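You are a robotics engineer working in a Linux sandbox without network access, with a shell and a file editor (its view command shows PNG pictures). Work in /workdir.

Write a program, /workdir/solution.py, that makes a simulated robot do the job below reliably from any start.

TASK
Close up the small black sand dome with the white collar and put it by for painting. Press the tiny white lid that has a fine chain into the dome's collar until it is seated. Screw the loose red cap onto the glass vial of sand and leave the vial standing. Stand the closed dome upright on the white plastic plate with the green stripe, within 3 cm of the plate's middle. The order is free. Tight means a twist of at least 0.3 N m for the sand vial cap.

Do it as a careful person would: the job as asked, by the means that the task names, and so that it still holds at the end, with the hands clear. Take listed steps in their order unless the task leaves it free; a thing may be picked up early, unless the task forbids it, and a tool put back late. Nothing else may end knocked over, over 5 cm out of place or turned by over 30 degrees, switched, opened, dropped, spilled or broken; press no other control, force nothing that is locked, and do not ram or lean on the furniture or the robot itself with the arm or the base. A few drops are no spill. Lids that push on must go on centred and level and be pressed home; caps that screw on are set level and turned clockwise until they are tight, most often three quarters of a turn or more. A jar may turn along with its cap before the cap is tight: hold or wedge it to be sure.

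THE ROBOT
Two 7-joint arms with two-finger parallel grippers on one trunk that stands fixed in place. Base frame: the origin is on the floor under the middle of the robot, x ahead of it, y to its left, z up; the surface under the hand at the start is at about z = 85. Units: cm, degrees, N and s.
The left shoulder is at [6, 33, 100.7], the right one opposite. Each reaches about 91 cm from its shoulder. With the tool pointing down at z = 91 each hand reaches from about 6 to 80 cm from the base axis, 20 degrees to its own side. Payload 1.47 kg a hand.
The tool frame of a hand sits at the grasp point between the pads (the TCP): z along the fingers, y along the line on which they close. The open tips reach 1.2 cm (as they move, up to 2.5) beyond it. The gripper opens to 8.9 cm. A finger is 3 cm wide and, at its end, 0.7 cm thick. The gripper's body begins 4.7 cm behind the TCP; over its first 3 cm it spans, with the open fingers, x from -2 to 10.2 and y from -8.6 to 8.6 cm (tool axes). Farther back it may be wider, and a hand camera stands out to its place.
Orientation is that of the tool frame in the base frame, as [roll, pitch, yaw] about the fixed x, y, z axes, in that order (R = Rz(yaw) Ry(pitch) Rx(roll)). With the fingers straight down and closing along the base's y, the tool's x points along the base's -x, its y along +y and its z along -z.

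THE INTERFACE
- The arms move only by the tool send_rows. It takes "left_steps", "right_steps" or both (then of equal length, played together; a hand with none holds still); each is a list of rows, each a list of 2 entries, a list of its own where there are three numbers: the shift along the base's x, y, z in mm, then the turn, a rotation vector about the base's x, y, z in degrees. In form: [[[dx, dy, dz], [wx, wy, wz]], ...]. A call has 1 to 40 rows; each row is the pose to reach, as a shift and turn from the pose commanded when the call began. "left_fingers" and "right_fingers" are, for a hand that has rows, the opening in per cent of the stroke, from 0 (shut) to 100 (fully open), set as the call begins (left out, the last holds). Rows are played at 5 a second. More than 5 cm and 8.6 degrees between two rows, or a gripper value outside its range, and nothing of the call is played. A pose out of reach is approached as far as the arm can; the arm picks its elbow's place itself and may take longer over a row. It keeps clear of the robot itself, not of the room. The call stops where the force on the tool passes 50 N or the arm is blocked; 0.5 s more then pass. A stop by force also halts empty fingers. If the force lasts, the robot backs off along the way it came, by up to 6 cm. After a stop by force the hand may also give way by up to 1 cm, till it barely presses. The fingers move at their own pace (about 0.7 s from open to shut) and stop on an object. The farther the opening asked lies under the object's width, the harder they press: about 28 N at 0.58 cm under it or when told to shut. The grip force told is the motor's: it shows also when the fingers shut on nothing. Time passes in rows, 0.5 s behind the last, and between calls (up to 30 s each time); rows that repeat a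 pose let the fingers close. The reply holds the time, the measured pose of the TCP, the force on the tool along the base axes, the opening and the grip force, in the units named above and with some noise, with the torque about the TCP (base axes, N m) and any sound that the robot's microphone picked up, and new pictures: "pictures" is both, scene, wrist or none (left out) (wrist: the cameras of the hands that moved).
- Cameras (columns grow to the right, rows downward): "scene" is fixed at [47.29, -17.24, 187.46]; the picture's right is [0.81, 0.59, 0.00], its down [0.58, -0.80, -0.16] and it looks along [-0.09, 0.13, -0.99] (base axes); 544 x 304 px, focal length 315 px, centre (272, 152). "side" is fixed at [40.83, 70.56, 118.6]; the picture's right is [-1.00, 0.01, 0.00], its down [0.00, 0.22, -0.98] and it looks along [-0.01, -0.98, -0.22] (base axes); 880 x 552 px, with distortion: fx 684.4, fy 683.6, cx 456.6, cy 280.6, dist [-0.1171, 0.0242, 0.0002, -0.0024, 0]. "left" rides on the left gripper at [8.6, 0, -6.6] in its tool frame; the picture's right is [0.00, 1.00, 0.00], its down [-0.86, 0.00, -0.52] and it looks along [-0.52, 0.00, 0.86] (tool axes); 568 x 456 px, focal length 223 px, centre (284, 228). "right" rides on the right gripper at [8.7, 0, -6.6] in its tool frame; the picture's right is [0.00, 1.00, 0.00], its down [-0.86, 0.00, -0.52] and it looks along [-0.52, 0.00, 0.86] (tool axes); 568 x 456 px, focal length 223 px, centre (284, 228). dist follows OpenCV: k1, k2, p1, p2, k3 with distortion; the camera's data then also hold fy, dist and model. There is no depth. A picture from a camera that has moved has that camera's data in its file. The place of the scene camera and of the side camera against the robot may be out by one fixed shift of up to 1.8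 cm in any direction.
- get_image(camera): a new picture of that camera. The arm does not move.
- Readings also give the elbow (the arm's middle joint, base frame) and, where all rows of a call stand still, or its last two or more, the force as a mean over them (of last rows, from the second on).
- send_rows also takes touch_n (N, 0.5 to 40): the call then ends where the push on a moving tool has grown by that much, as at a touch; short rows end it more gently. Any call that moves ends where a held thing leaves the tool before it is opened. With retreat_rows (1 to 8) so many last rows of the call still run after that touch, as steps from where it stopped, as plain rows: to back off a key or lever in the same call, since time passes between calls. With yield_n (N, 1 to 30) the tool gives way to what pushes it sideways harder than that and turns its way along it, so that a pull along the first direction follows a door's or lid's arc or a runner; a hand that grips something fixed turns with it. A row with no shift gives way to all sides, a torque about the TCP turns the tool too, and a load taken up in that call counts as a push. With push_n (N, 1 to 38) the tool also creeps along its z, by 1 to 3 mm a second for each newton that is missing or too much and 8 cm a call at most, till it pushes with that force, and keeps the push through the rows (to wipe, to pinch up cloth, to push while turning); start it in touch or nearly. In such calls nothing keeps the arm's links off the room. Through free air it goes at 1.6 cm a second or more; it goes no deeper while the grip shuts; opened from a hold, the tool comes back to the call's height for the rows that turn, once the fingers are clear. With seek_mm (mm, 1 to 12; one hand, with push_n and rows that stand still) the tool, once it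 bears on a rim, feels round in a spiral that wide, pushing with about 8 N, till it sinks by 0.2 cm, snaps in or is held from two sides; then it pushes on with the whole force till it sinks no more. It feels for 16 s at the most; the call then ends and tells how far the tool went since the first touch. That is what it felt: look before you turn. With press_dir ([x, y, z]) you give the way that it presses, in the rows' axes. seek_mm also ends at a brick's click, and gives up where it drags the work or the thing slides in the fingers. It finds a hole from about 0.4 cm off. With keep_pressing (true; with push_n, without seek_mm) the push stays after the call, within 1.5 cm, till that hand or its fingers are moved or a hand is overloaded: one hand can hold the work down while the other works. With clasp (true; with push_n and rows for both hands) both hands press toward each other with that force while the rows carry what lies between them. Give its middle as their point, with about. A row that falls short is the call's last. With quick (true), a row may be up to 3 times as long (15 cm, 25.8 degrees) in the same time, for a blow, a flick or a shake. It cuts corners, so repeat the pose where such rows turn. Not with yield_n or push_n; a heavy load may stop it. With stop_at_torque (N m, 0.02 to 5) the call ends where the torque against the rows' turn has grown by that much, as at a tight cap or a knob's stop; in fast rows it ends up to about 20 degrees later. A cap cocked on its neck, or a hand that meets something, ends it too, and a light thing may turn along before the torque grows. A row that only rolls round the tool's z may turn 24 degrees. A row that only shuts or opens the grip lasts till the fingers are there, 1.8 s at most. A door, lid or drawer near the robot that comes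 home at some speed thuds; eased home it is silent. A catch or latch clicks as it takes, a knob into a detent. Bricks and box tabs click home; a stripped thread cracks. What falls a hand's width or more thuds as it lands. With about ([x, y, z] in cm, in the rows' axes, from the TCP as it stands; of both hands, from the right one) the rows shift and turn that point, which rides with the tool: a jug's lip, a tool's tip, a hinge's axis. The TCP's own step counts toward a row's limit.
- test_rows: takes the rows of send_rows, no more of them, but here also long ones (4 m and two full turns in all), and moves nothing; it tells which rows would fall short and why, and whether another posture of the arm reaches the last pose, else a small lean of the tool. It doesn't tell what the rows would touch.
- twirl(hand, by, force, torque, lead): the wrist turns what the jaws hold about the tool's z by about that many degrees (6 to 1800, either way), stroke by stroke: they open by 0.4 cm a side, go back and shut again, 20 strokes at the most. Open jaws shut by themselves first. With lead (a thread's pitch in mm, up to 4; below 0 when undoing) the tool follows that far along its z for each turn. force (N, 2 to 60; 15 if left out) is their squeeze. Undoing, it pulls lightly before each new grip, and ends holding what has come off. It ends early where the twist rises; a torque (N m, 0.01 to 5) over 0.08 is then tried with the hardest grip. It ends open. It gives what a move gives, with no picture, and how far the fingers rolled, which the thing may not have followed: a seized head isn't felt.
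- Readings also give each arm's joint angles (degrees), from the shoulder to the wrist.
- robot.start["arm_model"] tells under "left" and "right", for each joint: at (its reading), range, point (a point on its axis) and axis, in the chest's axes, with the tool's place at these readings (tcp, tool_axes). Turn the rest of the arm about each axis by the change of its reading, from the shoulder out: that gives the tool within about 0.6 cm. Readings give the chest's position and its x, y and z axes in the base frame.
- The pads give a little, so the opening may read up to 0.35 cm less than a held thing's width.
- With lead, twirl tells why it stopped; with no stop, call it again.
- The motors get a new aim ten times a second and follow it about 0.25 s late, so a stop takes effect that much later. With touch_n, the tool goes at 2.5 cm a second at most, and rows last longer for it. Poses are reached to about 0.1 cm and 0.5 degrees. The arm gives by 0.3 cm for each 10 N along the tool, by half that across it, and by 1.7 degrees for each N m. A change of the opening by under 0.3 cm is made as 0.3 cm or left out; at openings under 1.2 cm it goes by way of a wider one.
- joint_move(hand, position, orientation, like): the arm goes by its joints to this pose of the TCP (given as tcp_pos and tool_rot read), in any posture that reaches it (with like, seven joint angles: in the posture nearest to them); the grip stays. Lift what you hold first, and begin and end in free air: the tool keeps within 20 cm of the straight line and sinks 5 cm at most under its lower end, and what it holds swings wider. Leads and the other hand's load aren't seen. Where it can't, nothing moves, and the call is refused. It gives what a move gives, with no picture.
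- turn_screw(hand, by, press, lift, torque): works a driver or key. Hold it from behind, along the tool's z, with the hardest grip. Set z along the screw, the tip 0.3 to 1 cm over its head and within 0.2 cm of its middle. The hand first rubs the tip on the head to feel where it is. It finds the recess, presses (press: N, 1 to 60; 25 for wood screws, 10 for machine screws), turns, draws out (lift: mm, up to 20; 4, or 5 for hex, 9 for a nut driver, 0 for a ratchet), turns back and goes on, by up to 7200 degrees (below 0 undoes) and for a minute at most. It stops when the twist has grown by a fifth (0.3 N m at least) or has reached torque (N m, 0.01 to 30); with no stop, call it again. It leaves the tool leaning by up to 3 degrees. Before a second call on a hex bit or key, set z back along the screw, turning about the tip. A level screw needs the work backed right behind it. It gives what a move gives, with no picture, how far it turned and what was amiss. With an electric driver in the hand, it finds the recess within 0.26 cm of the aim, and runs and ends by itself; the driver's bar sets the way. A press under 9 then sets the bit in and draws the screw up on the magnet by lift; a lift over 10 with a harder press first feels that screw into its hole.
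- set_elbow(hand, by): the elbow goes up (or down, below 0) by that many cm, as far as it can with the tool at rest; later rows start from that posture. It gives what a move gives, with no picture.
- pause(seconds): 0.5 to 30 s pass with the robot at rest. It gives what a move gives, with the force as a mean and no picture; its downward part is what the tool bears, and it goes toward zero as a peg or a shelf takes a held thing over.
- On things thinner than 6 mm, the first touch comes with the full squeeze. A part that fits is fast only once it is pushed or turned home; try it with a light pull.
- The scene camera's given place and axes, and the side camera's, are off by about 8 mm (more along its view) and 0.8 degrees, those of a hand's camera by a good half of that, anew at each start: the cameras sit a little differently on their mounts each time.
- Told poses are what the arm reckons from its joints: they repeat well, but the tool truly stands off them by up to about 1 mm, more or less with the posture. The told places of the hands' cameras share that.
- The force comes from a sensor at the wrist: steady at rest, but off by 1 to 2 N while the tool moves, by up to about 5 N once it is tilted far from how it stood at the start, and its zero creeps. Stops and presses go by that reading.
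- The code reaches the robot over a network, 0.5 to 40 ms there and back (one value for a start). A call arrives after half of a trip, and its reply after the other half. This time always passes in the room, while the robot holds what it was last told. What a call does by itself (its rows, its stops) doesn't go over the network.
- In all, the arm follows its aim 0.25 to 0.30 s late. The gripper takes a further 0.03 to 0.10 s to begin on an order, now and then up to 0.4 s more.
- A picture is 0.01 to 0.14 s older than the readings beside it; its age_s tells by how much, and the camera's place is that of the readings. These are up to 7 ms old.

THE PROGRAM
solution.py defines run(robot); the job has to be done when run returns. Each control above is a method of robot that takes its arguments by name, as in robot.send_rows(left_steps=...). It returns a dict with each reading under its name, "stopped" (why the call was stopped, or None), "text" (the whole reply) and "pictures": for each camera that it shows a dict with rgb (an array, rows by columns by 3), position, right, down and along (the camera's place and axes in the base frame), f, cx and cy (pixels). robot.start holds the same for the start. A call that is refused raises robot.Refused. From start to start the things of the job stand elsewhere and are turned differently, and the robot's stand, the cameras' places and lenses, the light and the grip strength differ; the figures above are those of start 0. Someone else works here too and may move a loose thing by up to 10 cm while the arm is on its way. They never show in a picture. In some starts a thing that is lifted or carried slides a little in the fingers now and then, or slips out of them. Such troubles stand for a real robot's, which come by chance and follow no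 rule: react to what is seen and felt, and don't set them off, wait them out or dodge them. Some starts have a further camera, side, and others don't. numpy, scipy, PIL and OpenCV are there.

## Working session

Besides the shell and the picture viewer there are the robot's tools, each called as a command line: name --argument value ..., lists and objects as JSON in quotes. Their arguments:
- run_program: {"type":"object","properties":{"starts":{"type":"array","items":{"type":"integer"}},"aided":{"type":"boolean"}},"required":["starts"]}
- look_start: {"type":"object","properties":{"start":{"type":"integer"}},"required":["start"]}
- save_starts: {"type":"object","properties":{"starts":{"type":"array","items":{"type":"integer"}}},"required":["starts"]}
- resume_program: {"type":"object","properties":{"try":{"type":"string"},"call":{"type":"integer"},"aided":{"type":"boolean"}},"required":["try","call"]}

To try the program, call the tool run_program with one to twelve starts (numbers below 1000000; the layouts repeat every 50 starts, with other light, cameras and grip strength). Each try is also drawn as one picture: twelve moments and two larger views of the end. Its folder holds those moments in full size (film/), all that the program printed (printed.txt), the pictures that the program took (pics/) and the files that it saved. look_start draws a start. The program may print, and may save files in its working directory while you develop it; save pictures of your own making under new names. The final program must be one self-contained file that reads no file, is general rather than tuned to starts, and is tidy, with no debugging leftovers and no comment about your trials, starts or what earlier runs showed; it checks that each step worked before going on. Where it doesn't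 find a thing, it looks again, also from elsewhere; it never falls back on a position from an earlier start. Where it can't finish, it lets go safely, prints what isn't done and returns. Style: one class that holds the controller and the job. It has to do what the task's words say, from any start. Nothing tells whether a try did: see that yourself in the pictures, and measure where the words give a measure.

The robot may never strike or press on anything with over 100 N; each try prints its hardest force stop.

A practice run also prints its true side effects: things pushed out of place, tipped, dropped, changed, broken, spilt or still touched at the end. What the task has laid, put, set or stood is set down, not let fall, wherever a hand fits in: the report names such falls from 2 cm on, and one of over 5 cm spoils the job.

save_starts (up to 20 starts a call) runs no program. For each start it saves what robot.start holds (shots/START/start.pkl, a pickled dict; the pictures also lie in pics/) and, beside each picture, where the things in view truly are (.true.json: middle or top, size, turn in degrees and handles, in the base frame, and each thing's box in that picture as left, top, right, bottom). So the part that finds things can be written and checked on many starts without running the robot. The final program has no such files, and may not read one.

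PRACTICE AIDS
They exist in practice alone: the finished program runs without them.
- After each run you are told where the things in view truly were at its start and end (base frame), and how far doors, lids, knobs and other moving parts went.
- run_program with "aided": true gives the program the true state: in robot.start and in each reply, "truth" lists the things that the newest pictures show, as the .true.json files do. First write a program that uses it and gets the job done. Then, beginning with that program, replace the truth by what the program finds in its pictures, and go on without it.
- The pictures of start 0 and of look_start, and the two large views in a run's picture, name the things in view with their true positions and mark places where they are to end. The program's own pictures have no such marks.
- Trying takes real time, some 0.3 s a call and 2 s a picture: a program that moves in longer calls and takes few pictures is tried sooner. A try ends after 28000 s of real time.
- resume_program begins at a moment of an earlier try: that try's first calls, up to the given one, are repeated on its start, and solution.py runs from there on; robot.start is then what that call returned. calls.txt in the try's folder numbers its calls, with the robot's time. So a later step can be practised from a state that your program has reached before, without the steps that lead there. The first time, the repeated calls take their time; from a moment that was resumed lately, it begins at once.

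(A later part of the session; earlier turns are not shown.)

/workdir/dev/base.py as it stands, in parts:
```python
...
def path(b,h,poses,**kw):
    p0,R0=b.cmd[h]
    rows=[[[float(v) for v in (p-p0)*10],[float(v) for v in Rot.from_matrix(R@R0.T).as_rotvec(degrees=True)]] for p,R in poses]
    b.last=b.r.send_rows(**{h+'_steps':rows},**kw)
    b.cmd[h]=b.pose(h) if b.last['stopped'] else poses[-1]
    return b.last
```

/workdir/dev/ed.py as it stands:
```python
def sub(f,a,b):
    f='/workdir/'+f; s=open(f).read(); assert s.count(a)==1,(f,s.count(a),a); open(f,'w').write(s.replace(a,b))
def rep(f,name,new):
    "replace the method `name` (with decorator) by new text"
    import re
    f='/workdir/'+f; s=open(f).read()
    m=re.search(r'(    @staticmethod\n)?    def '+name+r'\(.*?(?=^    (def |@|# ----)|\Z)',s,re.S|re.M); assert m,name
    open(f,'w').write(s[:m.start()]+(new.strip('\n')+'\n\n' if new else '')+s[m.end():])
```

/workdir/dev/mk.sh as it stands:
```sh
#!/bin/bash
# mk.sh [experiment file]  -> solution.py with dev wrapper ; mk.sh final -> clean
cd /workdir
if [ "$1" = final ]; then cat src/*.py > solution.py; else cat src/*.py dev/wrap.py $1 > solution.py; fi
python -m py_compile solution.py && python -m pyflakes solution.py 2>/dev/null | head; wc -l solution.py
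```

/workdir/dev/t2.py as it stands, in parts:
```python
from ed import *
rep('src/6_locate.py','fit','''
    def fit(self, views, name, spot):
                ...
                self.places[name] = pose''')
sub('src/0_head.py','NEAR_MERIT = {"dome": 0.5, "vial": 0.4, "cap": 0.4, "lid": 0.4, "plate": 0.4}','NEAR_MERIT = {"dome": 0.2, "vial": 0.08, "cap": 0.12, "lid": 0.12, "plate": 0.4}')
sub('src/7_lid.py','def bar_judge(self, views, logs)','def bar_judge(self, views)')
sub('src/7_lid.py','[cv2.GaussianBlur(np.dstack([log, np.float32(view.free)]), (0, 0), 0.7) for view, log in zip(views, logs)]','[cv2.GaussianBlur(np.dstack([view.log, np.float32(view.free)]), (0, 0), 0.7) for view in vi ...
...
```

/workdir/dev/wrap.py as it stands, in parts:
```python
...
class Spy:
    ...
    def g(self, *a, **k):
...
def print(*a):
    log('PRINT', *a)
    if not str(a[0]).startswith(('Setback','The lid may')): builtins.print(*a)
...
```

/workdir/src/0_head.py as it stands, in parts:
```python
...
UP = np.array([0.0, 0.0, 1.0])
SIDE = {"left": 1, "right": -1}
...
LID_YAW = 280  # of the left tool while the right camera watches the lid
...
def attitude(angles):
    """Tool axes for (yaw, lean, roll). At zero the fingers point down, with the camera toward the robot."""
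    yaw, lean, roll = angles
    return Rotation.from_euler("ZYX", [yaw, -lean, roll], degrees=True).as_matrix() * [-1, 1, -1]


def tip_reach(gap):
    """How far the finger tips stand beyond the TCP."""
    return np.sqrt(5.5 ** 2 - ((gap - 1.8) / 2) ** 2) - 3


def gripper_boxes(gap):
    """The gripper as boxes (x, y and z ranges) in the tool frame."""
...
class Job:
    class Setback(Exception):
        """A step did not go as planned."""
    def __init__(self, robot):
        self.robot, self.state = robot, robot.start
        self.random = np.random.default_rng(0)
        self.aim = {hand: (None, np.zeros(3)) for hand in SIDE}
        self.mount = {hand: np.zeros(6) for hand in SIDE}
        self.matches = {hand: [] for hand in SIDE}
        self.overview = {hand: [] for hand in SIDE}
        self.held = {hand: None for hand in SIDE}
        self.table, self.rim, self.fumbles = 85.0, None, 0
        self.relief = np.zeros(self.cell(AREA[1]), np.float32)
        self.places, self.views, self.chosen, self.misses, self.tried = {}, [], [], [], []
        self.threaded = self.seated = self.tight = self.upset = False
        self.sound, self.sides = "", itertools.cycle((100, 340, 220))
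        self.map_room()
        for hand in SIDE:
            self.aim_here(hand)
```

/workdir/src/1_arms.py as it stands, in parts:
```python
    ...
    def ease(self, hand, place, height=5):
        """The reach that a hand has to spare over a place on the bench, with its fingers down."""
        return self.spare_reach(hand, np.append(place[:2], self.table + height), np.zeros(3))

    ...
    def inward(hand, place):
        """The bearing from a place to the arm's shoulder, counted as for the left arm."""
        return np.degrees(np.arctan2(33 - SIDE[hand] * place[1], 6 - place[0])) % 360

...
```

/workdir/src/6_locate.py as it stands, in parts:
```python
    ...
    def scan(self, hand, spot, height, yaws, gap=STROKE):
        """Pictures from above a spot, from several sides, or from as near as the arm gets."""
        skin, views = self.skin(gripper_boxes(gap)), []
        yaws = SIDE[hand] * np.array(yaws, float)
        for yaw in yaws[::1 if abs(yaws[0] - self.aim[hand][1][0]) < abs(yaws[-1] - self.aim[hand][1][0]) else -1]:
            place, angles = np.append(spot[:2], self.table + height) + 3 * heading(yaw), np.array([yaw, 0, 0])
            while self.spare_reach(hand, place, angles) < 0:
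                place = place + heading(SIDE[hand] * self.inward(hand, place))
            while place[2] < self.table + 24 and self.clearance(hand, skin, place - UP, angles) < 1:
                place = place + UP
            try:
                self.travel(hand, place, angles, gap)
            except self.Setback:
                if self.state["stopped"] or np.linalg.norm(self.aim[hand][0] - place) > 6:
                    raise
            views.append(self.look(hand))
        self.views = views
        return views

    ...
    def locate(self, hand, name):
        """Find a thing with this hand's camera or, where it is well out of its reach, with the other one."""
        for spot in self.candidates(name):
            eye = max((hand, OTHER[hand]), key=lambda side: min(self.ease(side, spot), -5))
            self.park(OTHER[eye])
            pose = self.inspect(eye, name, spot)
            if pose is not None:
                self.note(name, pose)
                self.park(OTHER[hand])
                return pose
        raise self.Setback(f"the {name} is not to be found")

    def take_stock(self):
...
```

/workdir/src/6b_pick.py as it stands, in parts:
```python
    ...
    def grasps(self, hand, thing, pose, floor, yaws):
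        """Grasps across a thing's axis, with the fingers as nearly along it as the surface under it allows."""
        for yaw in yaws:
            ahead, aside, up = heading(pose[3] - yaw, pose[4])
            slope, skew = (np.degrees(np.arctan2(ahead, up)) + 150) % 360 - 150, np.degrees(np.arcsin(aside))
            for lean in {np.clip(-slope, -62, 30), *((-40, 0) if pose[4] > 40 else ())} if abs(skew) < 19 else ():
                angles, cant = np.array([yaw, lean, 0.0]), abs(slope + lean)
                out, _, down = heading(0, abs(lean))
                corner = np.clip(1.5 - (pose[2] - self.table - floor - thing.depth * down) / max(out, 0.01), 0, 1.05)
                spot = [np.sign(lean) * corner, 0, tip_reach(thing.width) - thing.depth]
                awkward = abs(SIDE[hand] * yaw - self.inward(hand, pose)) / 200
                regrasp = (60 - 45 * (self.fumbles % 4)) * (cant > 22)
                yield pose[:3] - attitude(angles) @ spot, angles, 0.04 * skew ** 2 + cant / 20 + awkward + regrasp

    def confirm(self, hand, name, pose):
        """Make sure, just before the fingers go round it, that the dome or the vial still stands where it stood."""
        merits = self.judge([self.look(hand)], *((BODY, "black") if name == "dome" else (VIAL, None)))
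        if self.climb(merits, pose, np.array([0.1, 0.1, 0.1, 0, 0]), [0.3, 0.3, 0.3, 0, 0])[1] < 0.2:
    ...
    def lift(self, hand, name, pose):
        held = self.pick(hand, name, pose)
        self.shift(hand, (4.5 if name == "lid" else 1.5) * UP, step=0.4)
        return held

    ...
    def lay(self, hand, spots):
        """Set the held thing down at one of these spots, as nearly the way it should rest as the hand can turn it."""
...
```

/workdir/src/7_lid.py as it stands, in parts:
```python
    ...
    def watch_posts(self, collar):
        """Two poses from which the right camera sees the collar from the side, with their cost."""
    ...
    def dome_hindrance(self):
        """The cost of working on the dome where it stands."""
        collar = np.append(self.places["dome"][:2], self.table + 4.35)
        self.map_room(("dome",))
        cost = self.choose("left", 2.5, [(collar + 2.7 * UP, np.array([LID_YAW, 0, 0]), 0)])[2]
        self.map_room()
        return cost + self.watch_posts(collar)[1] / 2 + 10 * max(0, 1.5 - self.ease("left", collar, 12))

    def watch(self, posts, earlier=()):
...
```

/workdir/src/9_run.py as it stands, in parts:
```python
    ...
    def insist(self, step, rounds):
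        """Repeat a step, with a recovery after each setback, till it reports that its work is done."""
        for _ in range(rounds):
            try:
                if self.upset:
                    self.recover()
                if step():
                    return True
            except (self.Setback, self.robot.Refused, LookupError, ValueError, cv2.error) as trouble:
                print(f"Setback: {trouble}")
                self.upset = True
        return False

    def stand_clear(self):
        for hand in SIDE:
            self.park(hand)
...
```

View /workdir/runs/095_start226/film.png

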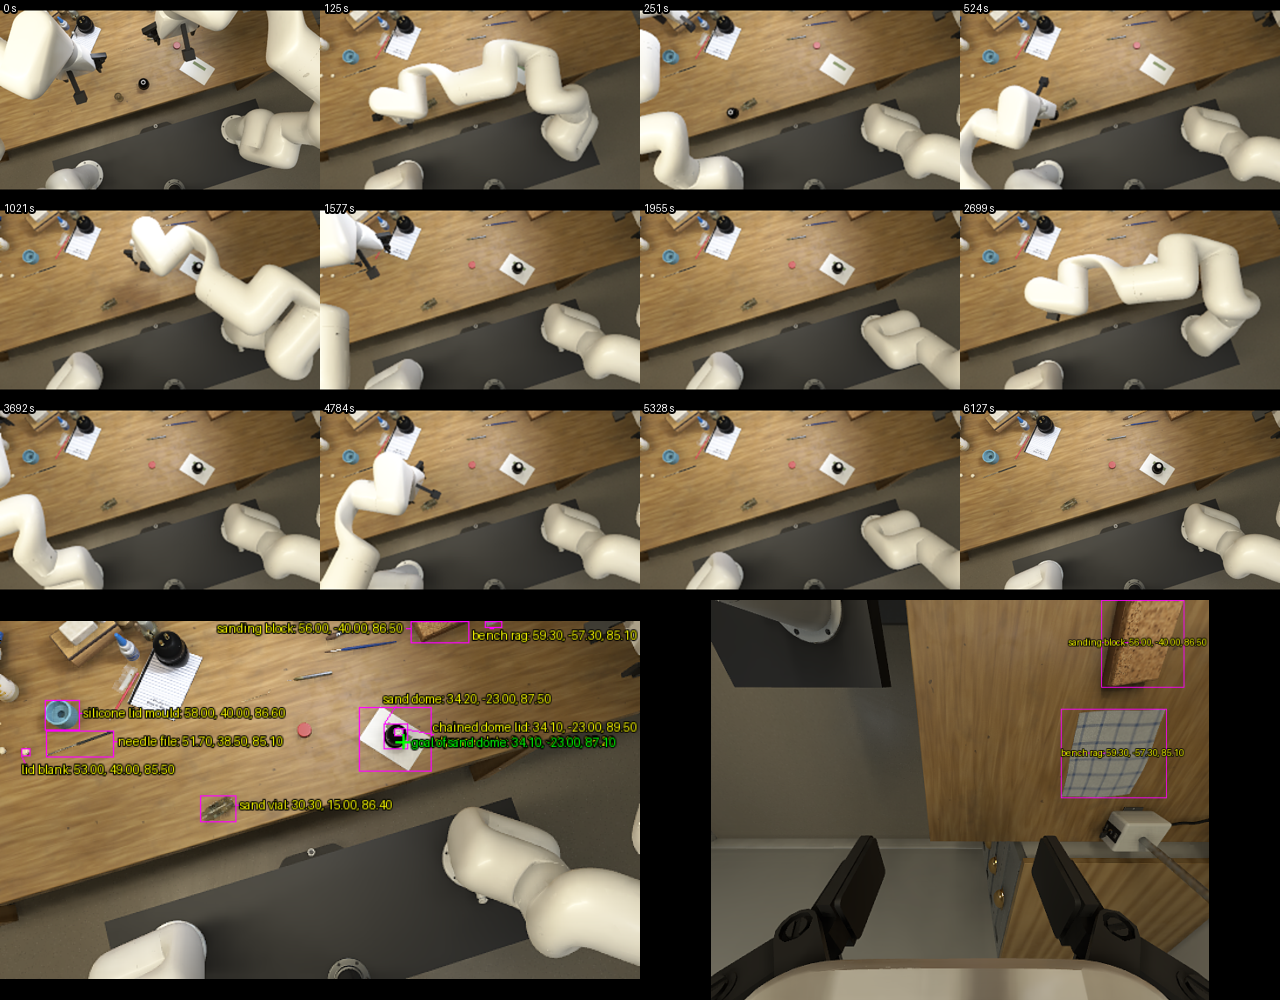

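View /tmp/bis.png

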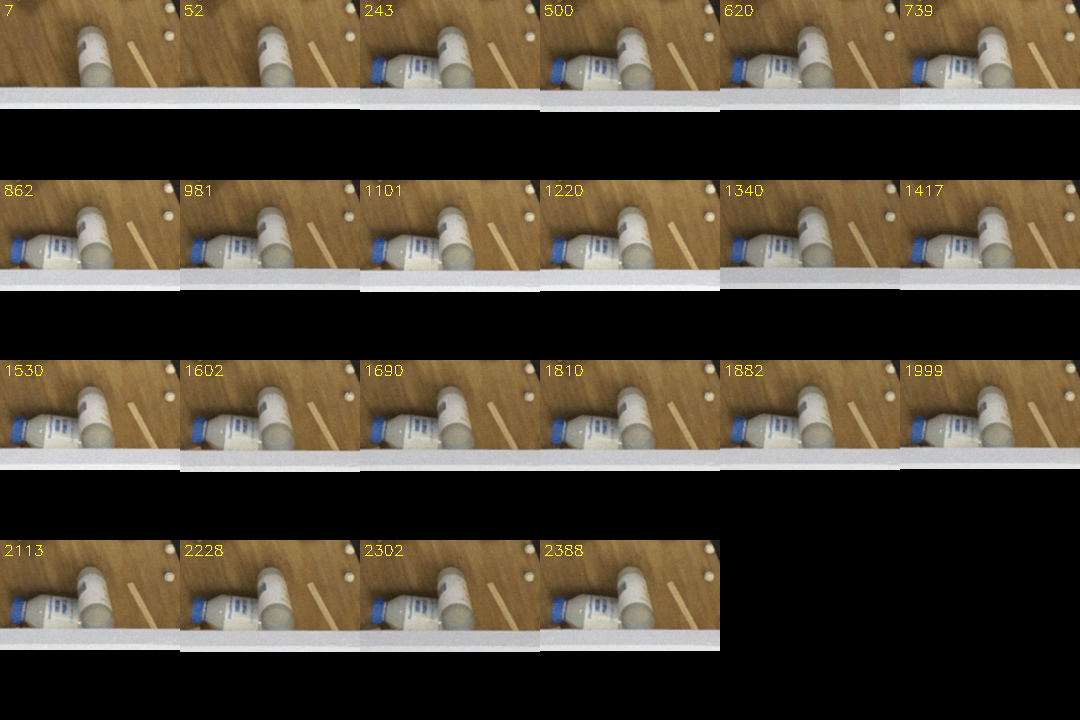

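```bash
cd /workdir && awk '/look l v52 /{f=1} /look l v243 /{f=0} f' runs/095_start226/log.txt | grep "look l\|>inspect\|joint_move\|HEARD\|STOP\|>survey\|>pick\|>take\|>thread" | sed 's/\[dome.*//' | cut -c1-150 | head -70
```

```text
    look l v52 [ 62.  26. 109.  70. -25.   0.] 
    look l v54 [ 60.  10. 109.  30.  10.   0.] 
    look l v56 [ 52.  16. 109. 150. -10.   0.] 
    look l v58 [ 44.   2. 109. 100. -25.   0.] 
  >survey(right) #58 t=157
       joint_move [   2  -31  -28  114  -14   94 -113] [ -37  -26   -2  115   -1   91 -128] [-0.69, -28.21, 129.3] 1.5
    >inspect(left,dome,[29.07 21.98 89.42  0.    0.  ]) #72 t=225
      look l v74 [31.4 23.9 94.6 40.   0.   0. ] 
      look l v76 [ 27.6  24.6  94.6 120.    0.    0. ] 
      look l v78 [ 26.3  21.   94.6 200.    0.    0. ] 
      look l v81 [ 29.6  19.   94.6 280.    0.    0. ] 
    >inspect(left,vial,[67.26 26.69 85.11  0.    0.  ]) #81 t=242
      look l v83 [ 64.7  25.2  97.1 210.    0.    0. ] 
      look l v85 [ 65.3  29.   97.1 130.    0.    0. ] 
      look l v87 [69.2 29.  97.1 50.   0.   0. ] 
    >inspect(left,vial,[67.24 26.68 85.15  0.    0.  ]) #87 t=254
      look l v89 [69.2 29.  97.1 50.   0.   0. ] 
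      look l v91 [ 65.3  29.   97.1 130.    0.    0. ] 
      look l v93 [ 64.6  25.2  97.1 210.    0.    0. ] 
    >inspect(left,vial,[65.7  50.05 85.08  0.    0.  ]) #93 t=268
      look l v95 [ 63.1  48.5  97.1 210.    0.    0. ] 
      look l v97 [ 63.8  52.3  97.1 130.    0.    0. ] 
      look l v99 [67.6 52.3 97.1 50.   0.   0. ] 
    >inspect(left,vial,[33.27 14.33 85.14  0.    0.  ]) #99 t=280
      look l v101 [35.2 16.6 97.1 50.   0.   0. ] 
      look l v103 [ 31.3  16.6  97.1 130.    0.    0. ] 
      look l v106 [ 30.7  12.8  97.1 210.    0.    0. ] 
  >take(left,lid) #110 t=308
      >inspect(left,lid,[63.6  21.51 86.13 88.21 76.  ]) #110 t=308
        look l v112 [ 61.9  19.1  97.  235.    0.    0. ] 
        look l v114 [ 60.6  22.   97.  170.    0.    0. ] 
        look l v116 [ 62.8  24.4  97.  105.    0.    0. ] 
        look l v118 [65.9 23.4 97.  40.   0.   0. ] 
    >pick(left,lid,[63.57 21.52 86.07 86.28 76.  ]) #118 t=330
  >thread_lid([28.97 21.99 89.36]) #124 t=358
      look l v134 [ 29.2  23.5  95.9 280.   13.  -14.9] 
      look l v146 [ 29.3  23.5  92.9 280.   13.  -14.9] 
    >inspect(left,dome,[28.97 21.99 89.45  0.    0.  ]) #152 t=428
      look l v155 [ 29.5  19.   94.5 280.    0.    0. ] 
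      look l v157 [ 26.2  21.   94.5 200.    0.    0. ] 
      look l v159 [ 27.5  24.6  94.5 120.    0.    0. ] 
      look l v162 [31.3 23.9 94.5 40.   0.   0. ] 
    >pick(left,lid,[29.28 22.35 90.06 10.05  0.  ]) #162 t=445
      look l v169 [ 28.8  22.   93.5 155.   -0.    0. ] 
    >inspect(left,dome,[28.92 21.99 89.39  0.    0.  ]) #180 t=491
      look l v182 [31.2 23.9 94.5 40.   0.   0. ] 
      look l v184 [ 27.4  24.6  94.5 120.    0.    0. ] 
      look l v186 [ 26.1  21.   94.5 200.    0.    0. ] 
      look l v189 [ 29.4  19.   94.5 280.    0.    0. ] 
      HEARD snap
    >inspect(left,dome,[28.37 22.22 89.36  0.    0.  ]) #197 t=532
      look l v199 [30.7 24.1 94.5 40.   0.   0. ] 
      look l v201 [ 26.9  24.8  94.5 120.    0.    0. ] 
      look l v203 [ 25.6  21.2  94.5 200.    0.    0. ] 
      look l v205 [ 28.9  19.3  94.5 280.    0.    0. ] 
    >inspect(left,vial,[30.47 13.32 85.15  0.    0.  ]) #205 t=549
      look l v207 [ 27.9  11.8  97.  210.    0.    0. ] 
      look l v209 [ 28.5  15.6  97.  130.    0.    0. ] 
      look l v211 [32.4 15.6 97.  50.   0.   0. ] 
    >inspect(left,vial,[67.24 26.66 85.08  0.    0.  ]) #211 t=560
      look l v213 [69.2 29.  98.  50.   0.   0. ] 
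      look l v216 [ 65.3  29.   97.  130.    0.    0. ] 
      look l v218 [ 64.6  25.2  97.  210.    0.    0. ] 
    >inspect(left,vial,[65.88 51.15 85.02  0.    0.  ]) #218 t=575
      look l v220 [ 63.3  49.6  97.  210.    0.    0. ] 
      look l v222 [ 64.   53.4  97.  130.    0.    0. ] 
      look l v224 [67.8 53.4 97.  50.   0.   0. ] 
    >inspect(left,vial,[33.2  14.01 85.02  0.    0.  ]) #224 t=587
      look l v226 [35.1 16.3 97.  50.   0.   0. ] 
      look l v228 [ 31.3  16.3  97.  130.    0.    0. ] 
```

```bash
cd /workdir && python - <<'EOF'
import sys; sys.path.insert(0,'dev')
from ed import *
sub('src/6_locate.py','''        """Pictures from above a spot, from several sides, or from as near as the arm gets."""
        skin, views = self.skin(gripper_boxes(gap)), []
        yaws = SIDE[hand] * np.array(yaws, float)
''','''        """Pictures from above a spot, from several sides; from higher up far out, where the relief is less sure."""
        skin, views = self.skin(gripper_boxes(gap)), []
        yaws, height = SIDE[hand] * np.array(yaws, float), height + np.clip(abs(spot[1]) - 38, 0, 7)
''')
sub('src/6_locate.py','''        raise self.Setback(f"the {name} is not to be found")''','''        self.vain_searches += 1
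        raise self.Setback(f"the {name} is not to be found")''')
sub('src/6b_pick.py','''angles, 0.04 * skew ** 2 + cant / 20 + awkward + regrasp
''','''angles, 0.04 * skew ** 2 + cant / 20 + awkward + regrasp
            if thing.height > 4 and self.ease(hand, pose) < 2:
                angles, waist = np.array([yaw, -25, 0.0]), pose[:3] + (1 - thing.depth) * UP
                yield waist - attitude(angles)[:, 2] * (tip_reach(thing.width) - 1), angles, 3 + awkward
''')
sub('src/6b_pick.py','''        """Grasps across a thing's axis, with the fingers as nearly along it as the surface under it allows."""''',
'''        """Grasps across a thing's axis, with the fingers as nearly along it as the bench and the arm's reach allow."""''')
sub('src/6b_pick.py','''                awkward = abs(SIDE[hand] * yaw - self.inward(hand, pose)) / 200
''','')
sub('src/6b_pick.py','''np.degrees(np.arcsin(aside))
''','''np.degrees(np.arcsin(aside))
            awkward = abs(SIDE[hand] * yaw - self.inward(hand, pose)) / 200
''')
sub('src/7_lid.py','''        return cost + self.watch_posts(collar)[1] / 2 + 10 * max(0, 1.5 - self.ease("left", collar, 12))
''','''        strain = max(0, 1.5 - self.ease("left", collar, 12)) + max(0, LID_YAW - self.inward("left", collar) - 155) / 3
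        return cost + self.watch_posts(collar)[1] / 2 + 10 * strain
''')
sub('src/9_run.py','''        for _ in range(rounds):
            try:
''','''        self.vain_searches = 0
        for _ in range(rounds):
            try:
''')
sub('src/9_run.py','''                self.upset = True
        return False
''','''                self.upset = True
            if self.vain_searches > 2:
                break
        return False
''')
sub('src/1_arms.py' if 'self.table, self.rim, self.fumbles' in open('src/1_arms.py').read() else 'src/0_head.py','self.table, self.rim, self.fumbles = 85.0, None, 0','self.table, self.rim, self.fumbles, self.vain_searches = 85.0, None, 0, 0')
EOF
cat > dev/exp_edge.py <<'EOF'

MOVES = {(56, 11): ('dome', 69, 2), (55, 8): ('vial', 68, 0), (39, 6): ('dome', 28.5, -10), (40, 7): ('vial', 48, -46)}
def main(J):
    J.take_stock()
    key = [k for k in MOVES if np.linalg.norm(J.places['dome'][:2] - k) < 1.0][0]
    name, *xy = MOVES[key]
    spot = np.array([*xy, J.table])
    J.locate('right', 'vial')
    def setup():
        hand = 'left' if xy[0] > 60 else 'right'
        pose = J.locate(hand, name)
        if xy[0] > 60:
            J.ease = lambda *a: -1; J.grasps = lambda *a: [g for g in Job.grasps(J, *a) if g[1][1] == -25]
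        try: J.lift(hand, name, pose)
        finally: vars(J).pop('ease', 0); vars(J).pop('grasps', 0)
        J.lay(hand, [(spot, 0)])
        return True
    J.insist(setup, 3)
    print(name, 'set at', J.places[name][:2].round(1))
    def first_round():
        (J.close_dome if name == 'dome' else J.cap_vial)()
        return True
    J.insist(first_round, 3)
    print(name, 'now at', J.places[name][:2].round(1))
    J.insist(J.stand_clear, 2)
EOF
dev/mk.sh dev/exp_edge.py
```

```text
1493 solution.py
```

run_program --starts '[279,254,137,268]' --aided true

```text
start 279: the program ran to its end; ended at 260 s after 94 calls; force stops 0; side effects: none; picture: runs/096_start279/film.png
truly, at the start (base frame, cm): sand dome middle [56.2, 11.1, 87.2], turned 106.0 degrees; sand vial middle [48.4, -20.7, 88.3], turned -62.0 degrees; styrene plate middle [42.5, 11.6, 85.2], turned -81.0 degrees; sand vial cap middle [56.0, -13.0, 85.5], turned -90.0 degrees; brass wire offcut middle [61.0, 6.5, 85.2], turned -88.0 degrees; pin vice middle [61.7, -5.3, 85.4], turned 84.0 degrees; fine paint brush middle [64.9, -17.4, 85.3], turned 82.0 degrees; soft dusting brush middle [69.5, -19.0, 85.5], turned 96.0 degrees; ruled memo pad middle [69.7, 23.5, 85.2], turned -128.0 degrees; steam dome middle [74.4, 20.6, 89.4], turned -124.0 degrees
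truly, at the end (base frame, cm): sand dome middle [50.1, -3.1, 87.2], turned 99.0 degrees; sand vial middle [48.4, -20.7, 88.3], turned -62.0 degrees; styrene plate middle [42.5, 11.6, 85.2], turned -81.0 degrees; needle file middle [61.7, 43.5, 85.1], turned -86.0 degrees; raw lid casting middle [63.0, 63.5, 85.7], turned -90.0 degrees
truly, parts that move: near coupling rod turns from 0 (shut) to 360 (open) degrees: 0 at the start, 0 to 0 on the way, 0 at the end; lid chain toggle turns from 0 (shut) to 110 (open) degrees: -9.2 at the start, -9.2 to -9.2 on the way, -9.2 at the end
dome set at [69.  2.]
dome now at [50. -3.]

start 254: the program ran to its end; ended at 254 s after 88 calls; force stops 0; side effects: none; picture: runs/096_start254/film.png
truly, at the start (base frame, cm): sand dome middle [54.8, 8.5, 87.2], turned -120.0 degrees; sand vial middle [42.8, -21.9, 88.3], turned 72.0 degrees; styrene plate middle [44.4, -5.7, 85.2], turned 5.0 degrees; sand vial cap middle [56.0, -18.0, 85.5], turned -90.0 degrees; pin vice middle [61.7, -10.3, 85.4], turned 84.0 degrees; brass wire offcut middle [61.0, 1.5, 85.2], turned -88.0 degrees; fine paint brush middle [64.9, -22.4, 85.3], turned 82.0 degrees; ruled memo pad middle [69.7, 18.5, 85.2], turned -128.0 degrees; soft dusting brush middle [69.5, -24.0, 85.5], turned 96.0 degrees
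truly, at the end (base frame, cm): sand dome middle [54.8, 8.5, 87.2], turned -120.0 degrees; sand vial middle [44.0, -15.0, 88.3], turned 70.0 degrees; styrene plate middle [44.4, -5.7, 85.2], turned 5.0 degrees; raw lid casting middle [63.0, 58.5, 85.7], turned -90.0 degrees; lid blank middle [63.0, 49.0, 85.5], turned -90.0 degrees; lid blank middle [64.5, 53.5, 85.5], turned -90.0 degrees; raw lid casting middle [64.5, 62.5, 85.7], turned -90.0 degrees; needle file middle [61.7, 38.5, 85.1], turned -86.0 degrees; mixing cup middle [66.0, 67.5, 87.4], turned -90.0 degrees
truly, parts that move: lid chain toggle turns from 0 (shut) to 110 (open) degrees: -9.2 at the start, -9.2 to -9.2 on the way, -9.2 at the end; locomotive bell turns from 0 (shut) to 50 (open) degrees: 0 at the start, 0 to 0 on the way, 0 at the end; smokebox door turns from 0 (shut) to 100 (open) degrees: 0 at the start, 0 to 0 on the way, 0 at the end
vial set at [68. -0.]
vial now at [ 44. -15.]

start 137: the program ran to its end; ended at 256 s after 91 calls; force stops 0; side effects: none; picture: runs/096_start137/film.png
truly, at the start (base frame, cm): sand dome middle [39.1, 5.7, 87.2], turned -45.0 degrees; sand vial middle [41.2, -9.2, 88.3], turned 11.0 degrees; styrene plate middle [31.5, -31.1, 85.2], turned 25.0 degrees; sand vial cap middle [46.0, -18.0, 85.5], turned -90.0 degrees; fine paint brush middle [54.9, -22.3, 85.3], turned 82.0 degrees; pin vice middle [51.7, -10.3, 85.4], turned 84.0 degrees; soft dusting brush middle [59.5, -24.0, 85.5], turned 96.0 degrees; sanding block middle [56.0, -40.0, 86.5], turned -82.0 degrees; engine black jar lid middle [65.0, -13.0, 88.8], turned -90.0 degrees; engine black paint jar middle [65.0, -13.0, 87.0], turned -90.0 degrees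; steam dome middle [64.4, 15.6, 89.4], turned -124.0 degrees; brush pot middle [72.0, -25.0, 88.7], turned -90.0 degrees; ruled memo pad middle [59.7, 18.5, 85.2], turned -128.0 degrees; lid chain toggle middle [61.9, 20.4, 85.6], turned to -9.2 degrees (shut 0.0, open 110.0); glue cap middle [67.2, 23.7, 92.0], turned -78.0 degrees; chained dome lid middle [63.6, 21.3, 86.0], turned 19.0 degrees
truly, at the end (base frame, cm): sand dome middle [29.1, 2.9, 87.2], turned -40.0 degrees; sand vial middle [41.2, -9.2, 88.3], turned 11.0 degrees; styrene plate middle [31.5, -31.1, 85.2], turned 25.0 degrees; mixing cup middle [56.0, 67.5, 87.4], turned -90.0 degrees; needle file middle [51.7, 38.5, 85.1], turned -86.0 degrees; sanding block middle [56.0, -40.0, 86.5], turned -82.0 degrees; bench rag middle [59.3, -57.3, 85.1], its own corners [[51.7, -49.6, 85.1], [52.8, -65.4, 85.2], [66.5, -64.7, 85.1], [65.4, -49.0, 85.1]], 100% lying open; stirring stick middle [60.0, 58.5, 85.1], turned -82.0 degrees; silicone lid mould middle [58.0, 40.0, 86.6], turned -90.0 degrees; part-a resin bottle middle [66.5, 50.0, 90.6], turned -80.0 degrees; part-b resin bottle middle [68.0, 56.5, 90.6], turned -80.0 degrees; bench lamp switch middle [62.4, -72.5, 88.4], turned to 24.0 degrees (shut -24.0, open 24.0)
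truly, parts that move: lid chain toggle turns from 0 (shut) to 110 (open) degrees: -9.2 at the start, -9.2 to -9.2 on the way, -9.2 at the end; bench lamp switch turns from -24 (shut) to 24 (open) degrees: 24 at the start, 24 to 24 on the way, 24 at the end; parts box lid turns from 0 (shut) to 105 (open) degrees: -0 at the start, -0 to -0 on the way, -0 at the end; locomotive bell turns from 0 (shut) to 50 (open) degrees: 0 at the start, 0 to 0 on the way, 0 at the end; smokebox door turns from 0 (shut) to 100 (open) degrees: 0 at the start, 0 to 0 on the way, 0 at the end; first driving wheels turns from 0 (shut) to 360 (open) degrees: -0 at the start, -0 to -0 on the way, -0 at the end; leading wheels turns from 0 (shut) to 360 (open) degrees: -0 at the start, -0 to -0 on the way, -0 at the end
dome set at [ 28.6 -10. ]
dome now at [28.9  2.9]

start 268: the program ran to its end; ended at 234 s after 80 calls; force stops 0; side effects: none; picture: runs/096_start268/film.png
truly, at the start (base frame, cm): sand dome middle [40.3, 7.2, 87.2], turned -152.0 degrees; sand vial middle [56.3, -30.1, 88.3], turned -57.0 degrees; styrene plate middle [43.5, -34.0, 85.2], turned -87.0 degrees; brass wire offcut middle [61.0, -3.5, 85.2], turned -88.0 degrees; pin vice middle [61.7, -15.3, 85.4], turned 84.0 degrees; ruled memo pad middle [69.7, 13.5, 85.2], turned -128.0 degrees; sand vial cap middle [56.0, -23.0, 85.5], turned -90.0 degrees; steam dome middle [74.4, 10.6, 89.4], turned -124.0 degrees; lid chain toggle middle [71.9, 15.5, 85.6], turned to -9.2 degrees (shut 0.0, open 110.0); red marking pen middle [68.7, 22.6, 85.3], turned 136.0 degrees; needle file middle [61.7, 33.5, 85.1], turned -86.0 degrees; chained dome lid middle [73.6, 16.3, 86.0], turned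 19.0 degrees; small parts bag middle [72.4, 21.4, 85.2]; glue cap middle [77.2, 18.7, 92.0], turned -78.0 degrees
truly, at the end (base frame, cm): sand dome middle [40.3, 7.2, 87.2], turned -152.0 degrees; sand vial middle [46.9, -12.0, 88.3], turned -64.0 degrees; styrene plate middle [43.5, -34.0, 85.2], turned -87.0 degrees; sanding block middle [66.0, -45.0, 86.5], turned -82.0 degrees
truly, parts that move: lid chain toggle turns from 0 (shut) to 110 (open) degrees: -9.2 at the start, -9.2 to -9.2 on the way, -9.2 at the end; smokebox door turns from 0 (shut) to 100 (open) degrees: 0 at the start, 0 to 0 on the way, 0 at the end; leading wheels turns from 0 (shut) to 360 (open) degrees: -0 at the start, -0 to -0 on the way, -0 at the end; bench lamp switch turns from -24 (shut) to 24 (open) degrees: 24 at the start, 24 to 24 on the way, 24 at the end
vial set at [ 48. -46.]
vial now at [ 47. -12.]
```

```bash
cd /workdir && python - <<'EOF'
import sys; sys.path.insert(0,'dev')
from ed import *
sub('src/7_lid.py','''        strain = max(0, 1.5 - self.ease("left", collar, 12)) + max(0, LID_YAW - self.inward("left", collar) - 155) / 3
        return cost + self.watch_posts(collar)[1] / 2 + 10 * strain
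''','''        far, near = 1.5 - self.ease("left", collar, 12), 31 - collar[0]
        wound = LID_YAW - self.inward("left", collar) - 155
        return cost + self.watch_posts(collar)[1] / 2 + np.maximum([far, near, wound], 0) @ [10, 3, 3]
''')
EOF
dev/mk.sh final; awk 'length>120{print FILENAME": "FNR": "length}' solution.py; grep -c "Spy\|dev wrapper" solution.py; grep -n "def grasps" -A18 solution.py
```

```text
1372 solution.py
0
773:    def grasps(self, hand, thing, pose, floor, yaws):
774-        """Grasps across a thing's axis, with the fingers as nearly along it as the bench and the arm's reach allow."""
775-        for yaw in yaws:
776-            ahead, aside, up = heading(pose[3] - yaw, pose[4])
777-            slope, skew = (np.degrees(np.arctan2(ahead, up)) + 150) % 360 - 150, np.degrees(np.arcsin(aside))
778-            awkward = abs(SIDE[hand] * yaw - self.inward(hand, pose)) / 200
779-            for lean in {np.clip(-slope, -62, 30), *((-40, 0) if pose[4] > 40 else ())} if abs(skew) < 19 else ():
780-                angles, cant = np.array([yaw, lean, 0.0]), abs(slope + lean)
781-                out, _, down = heading(0, abs(lean))
782-                corner = np.clip(1.5 - (pose[2] - self.table - floor - thing.depth * down) / max(out, 0.01), 0, 1.05)
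783-                spot = [np.sign(lean) * corner, 0, tip_reach(thing.width) - thing.depth]
784-                regrasp = (60 - 45 * (self.fumbles % 4)) * (cant > 22)
785-                yield pose[:3] - attitude(angles) @ spot, angles, 0.04 * skew ** 2 + cant / 20 + awkward + regrasp
786-            if thing.height > 4 and self.ease(hand, pose) < 2:
787-                angles, waist = np.array([yaw, -25, 0.0]), pose[:3] + (1 - thing.depth) * UP
788-                yield waist - attitude(angles)[:, 2] * (tip_reach(thing.width) - 1), angles, 3 + awkward
789-
790-    def confirm(self, hand, name, pose):
791-        """Make sure, just before the fingers go round it, that the dome or the vial still stands where it stood."""
```

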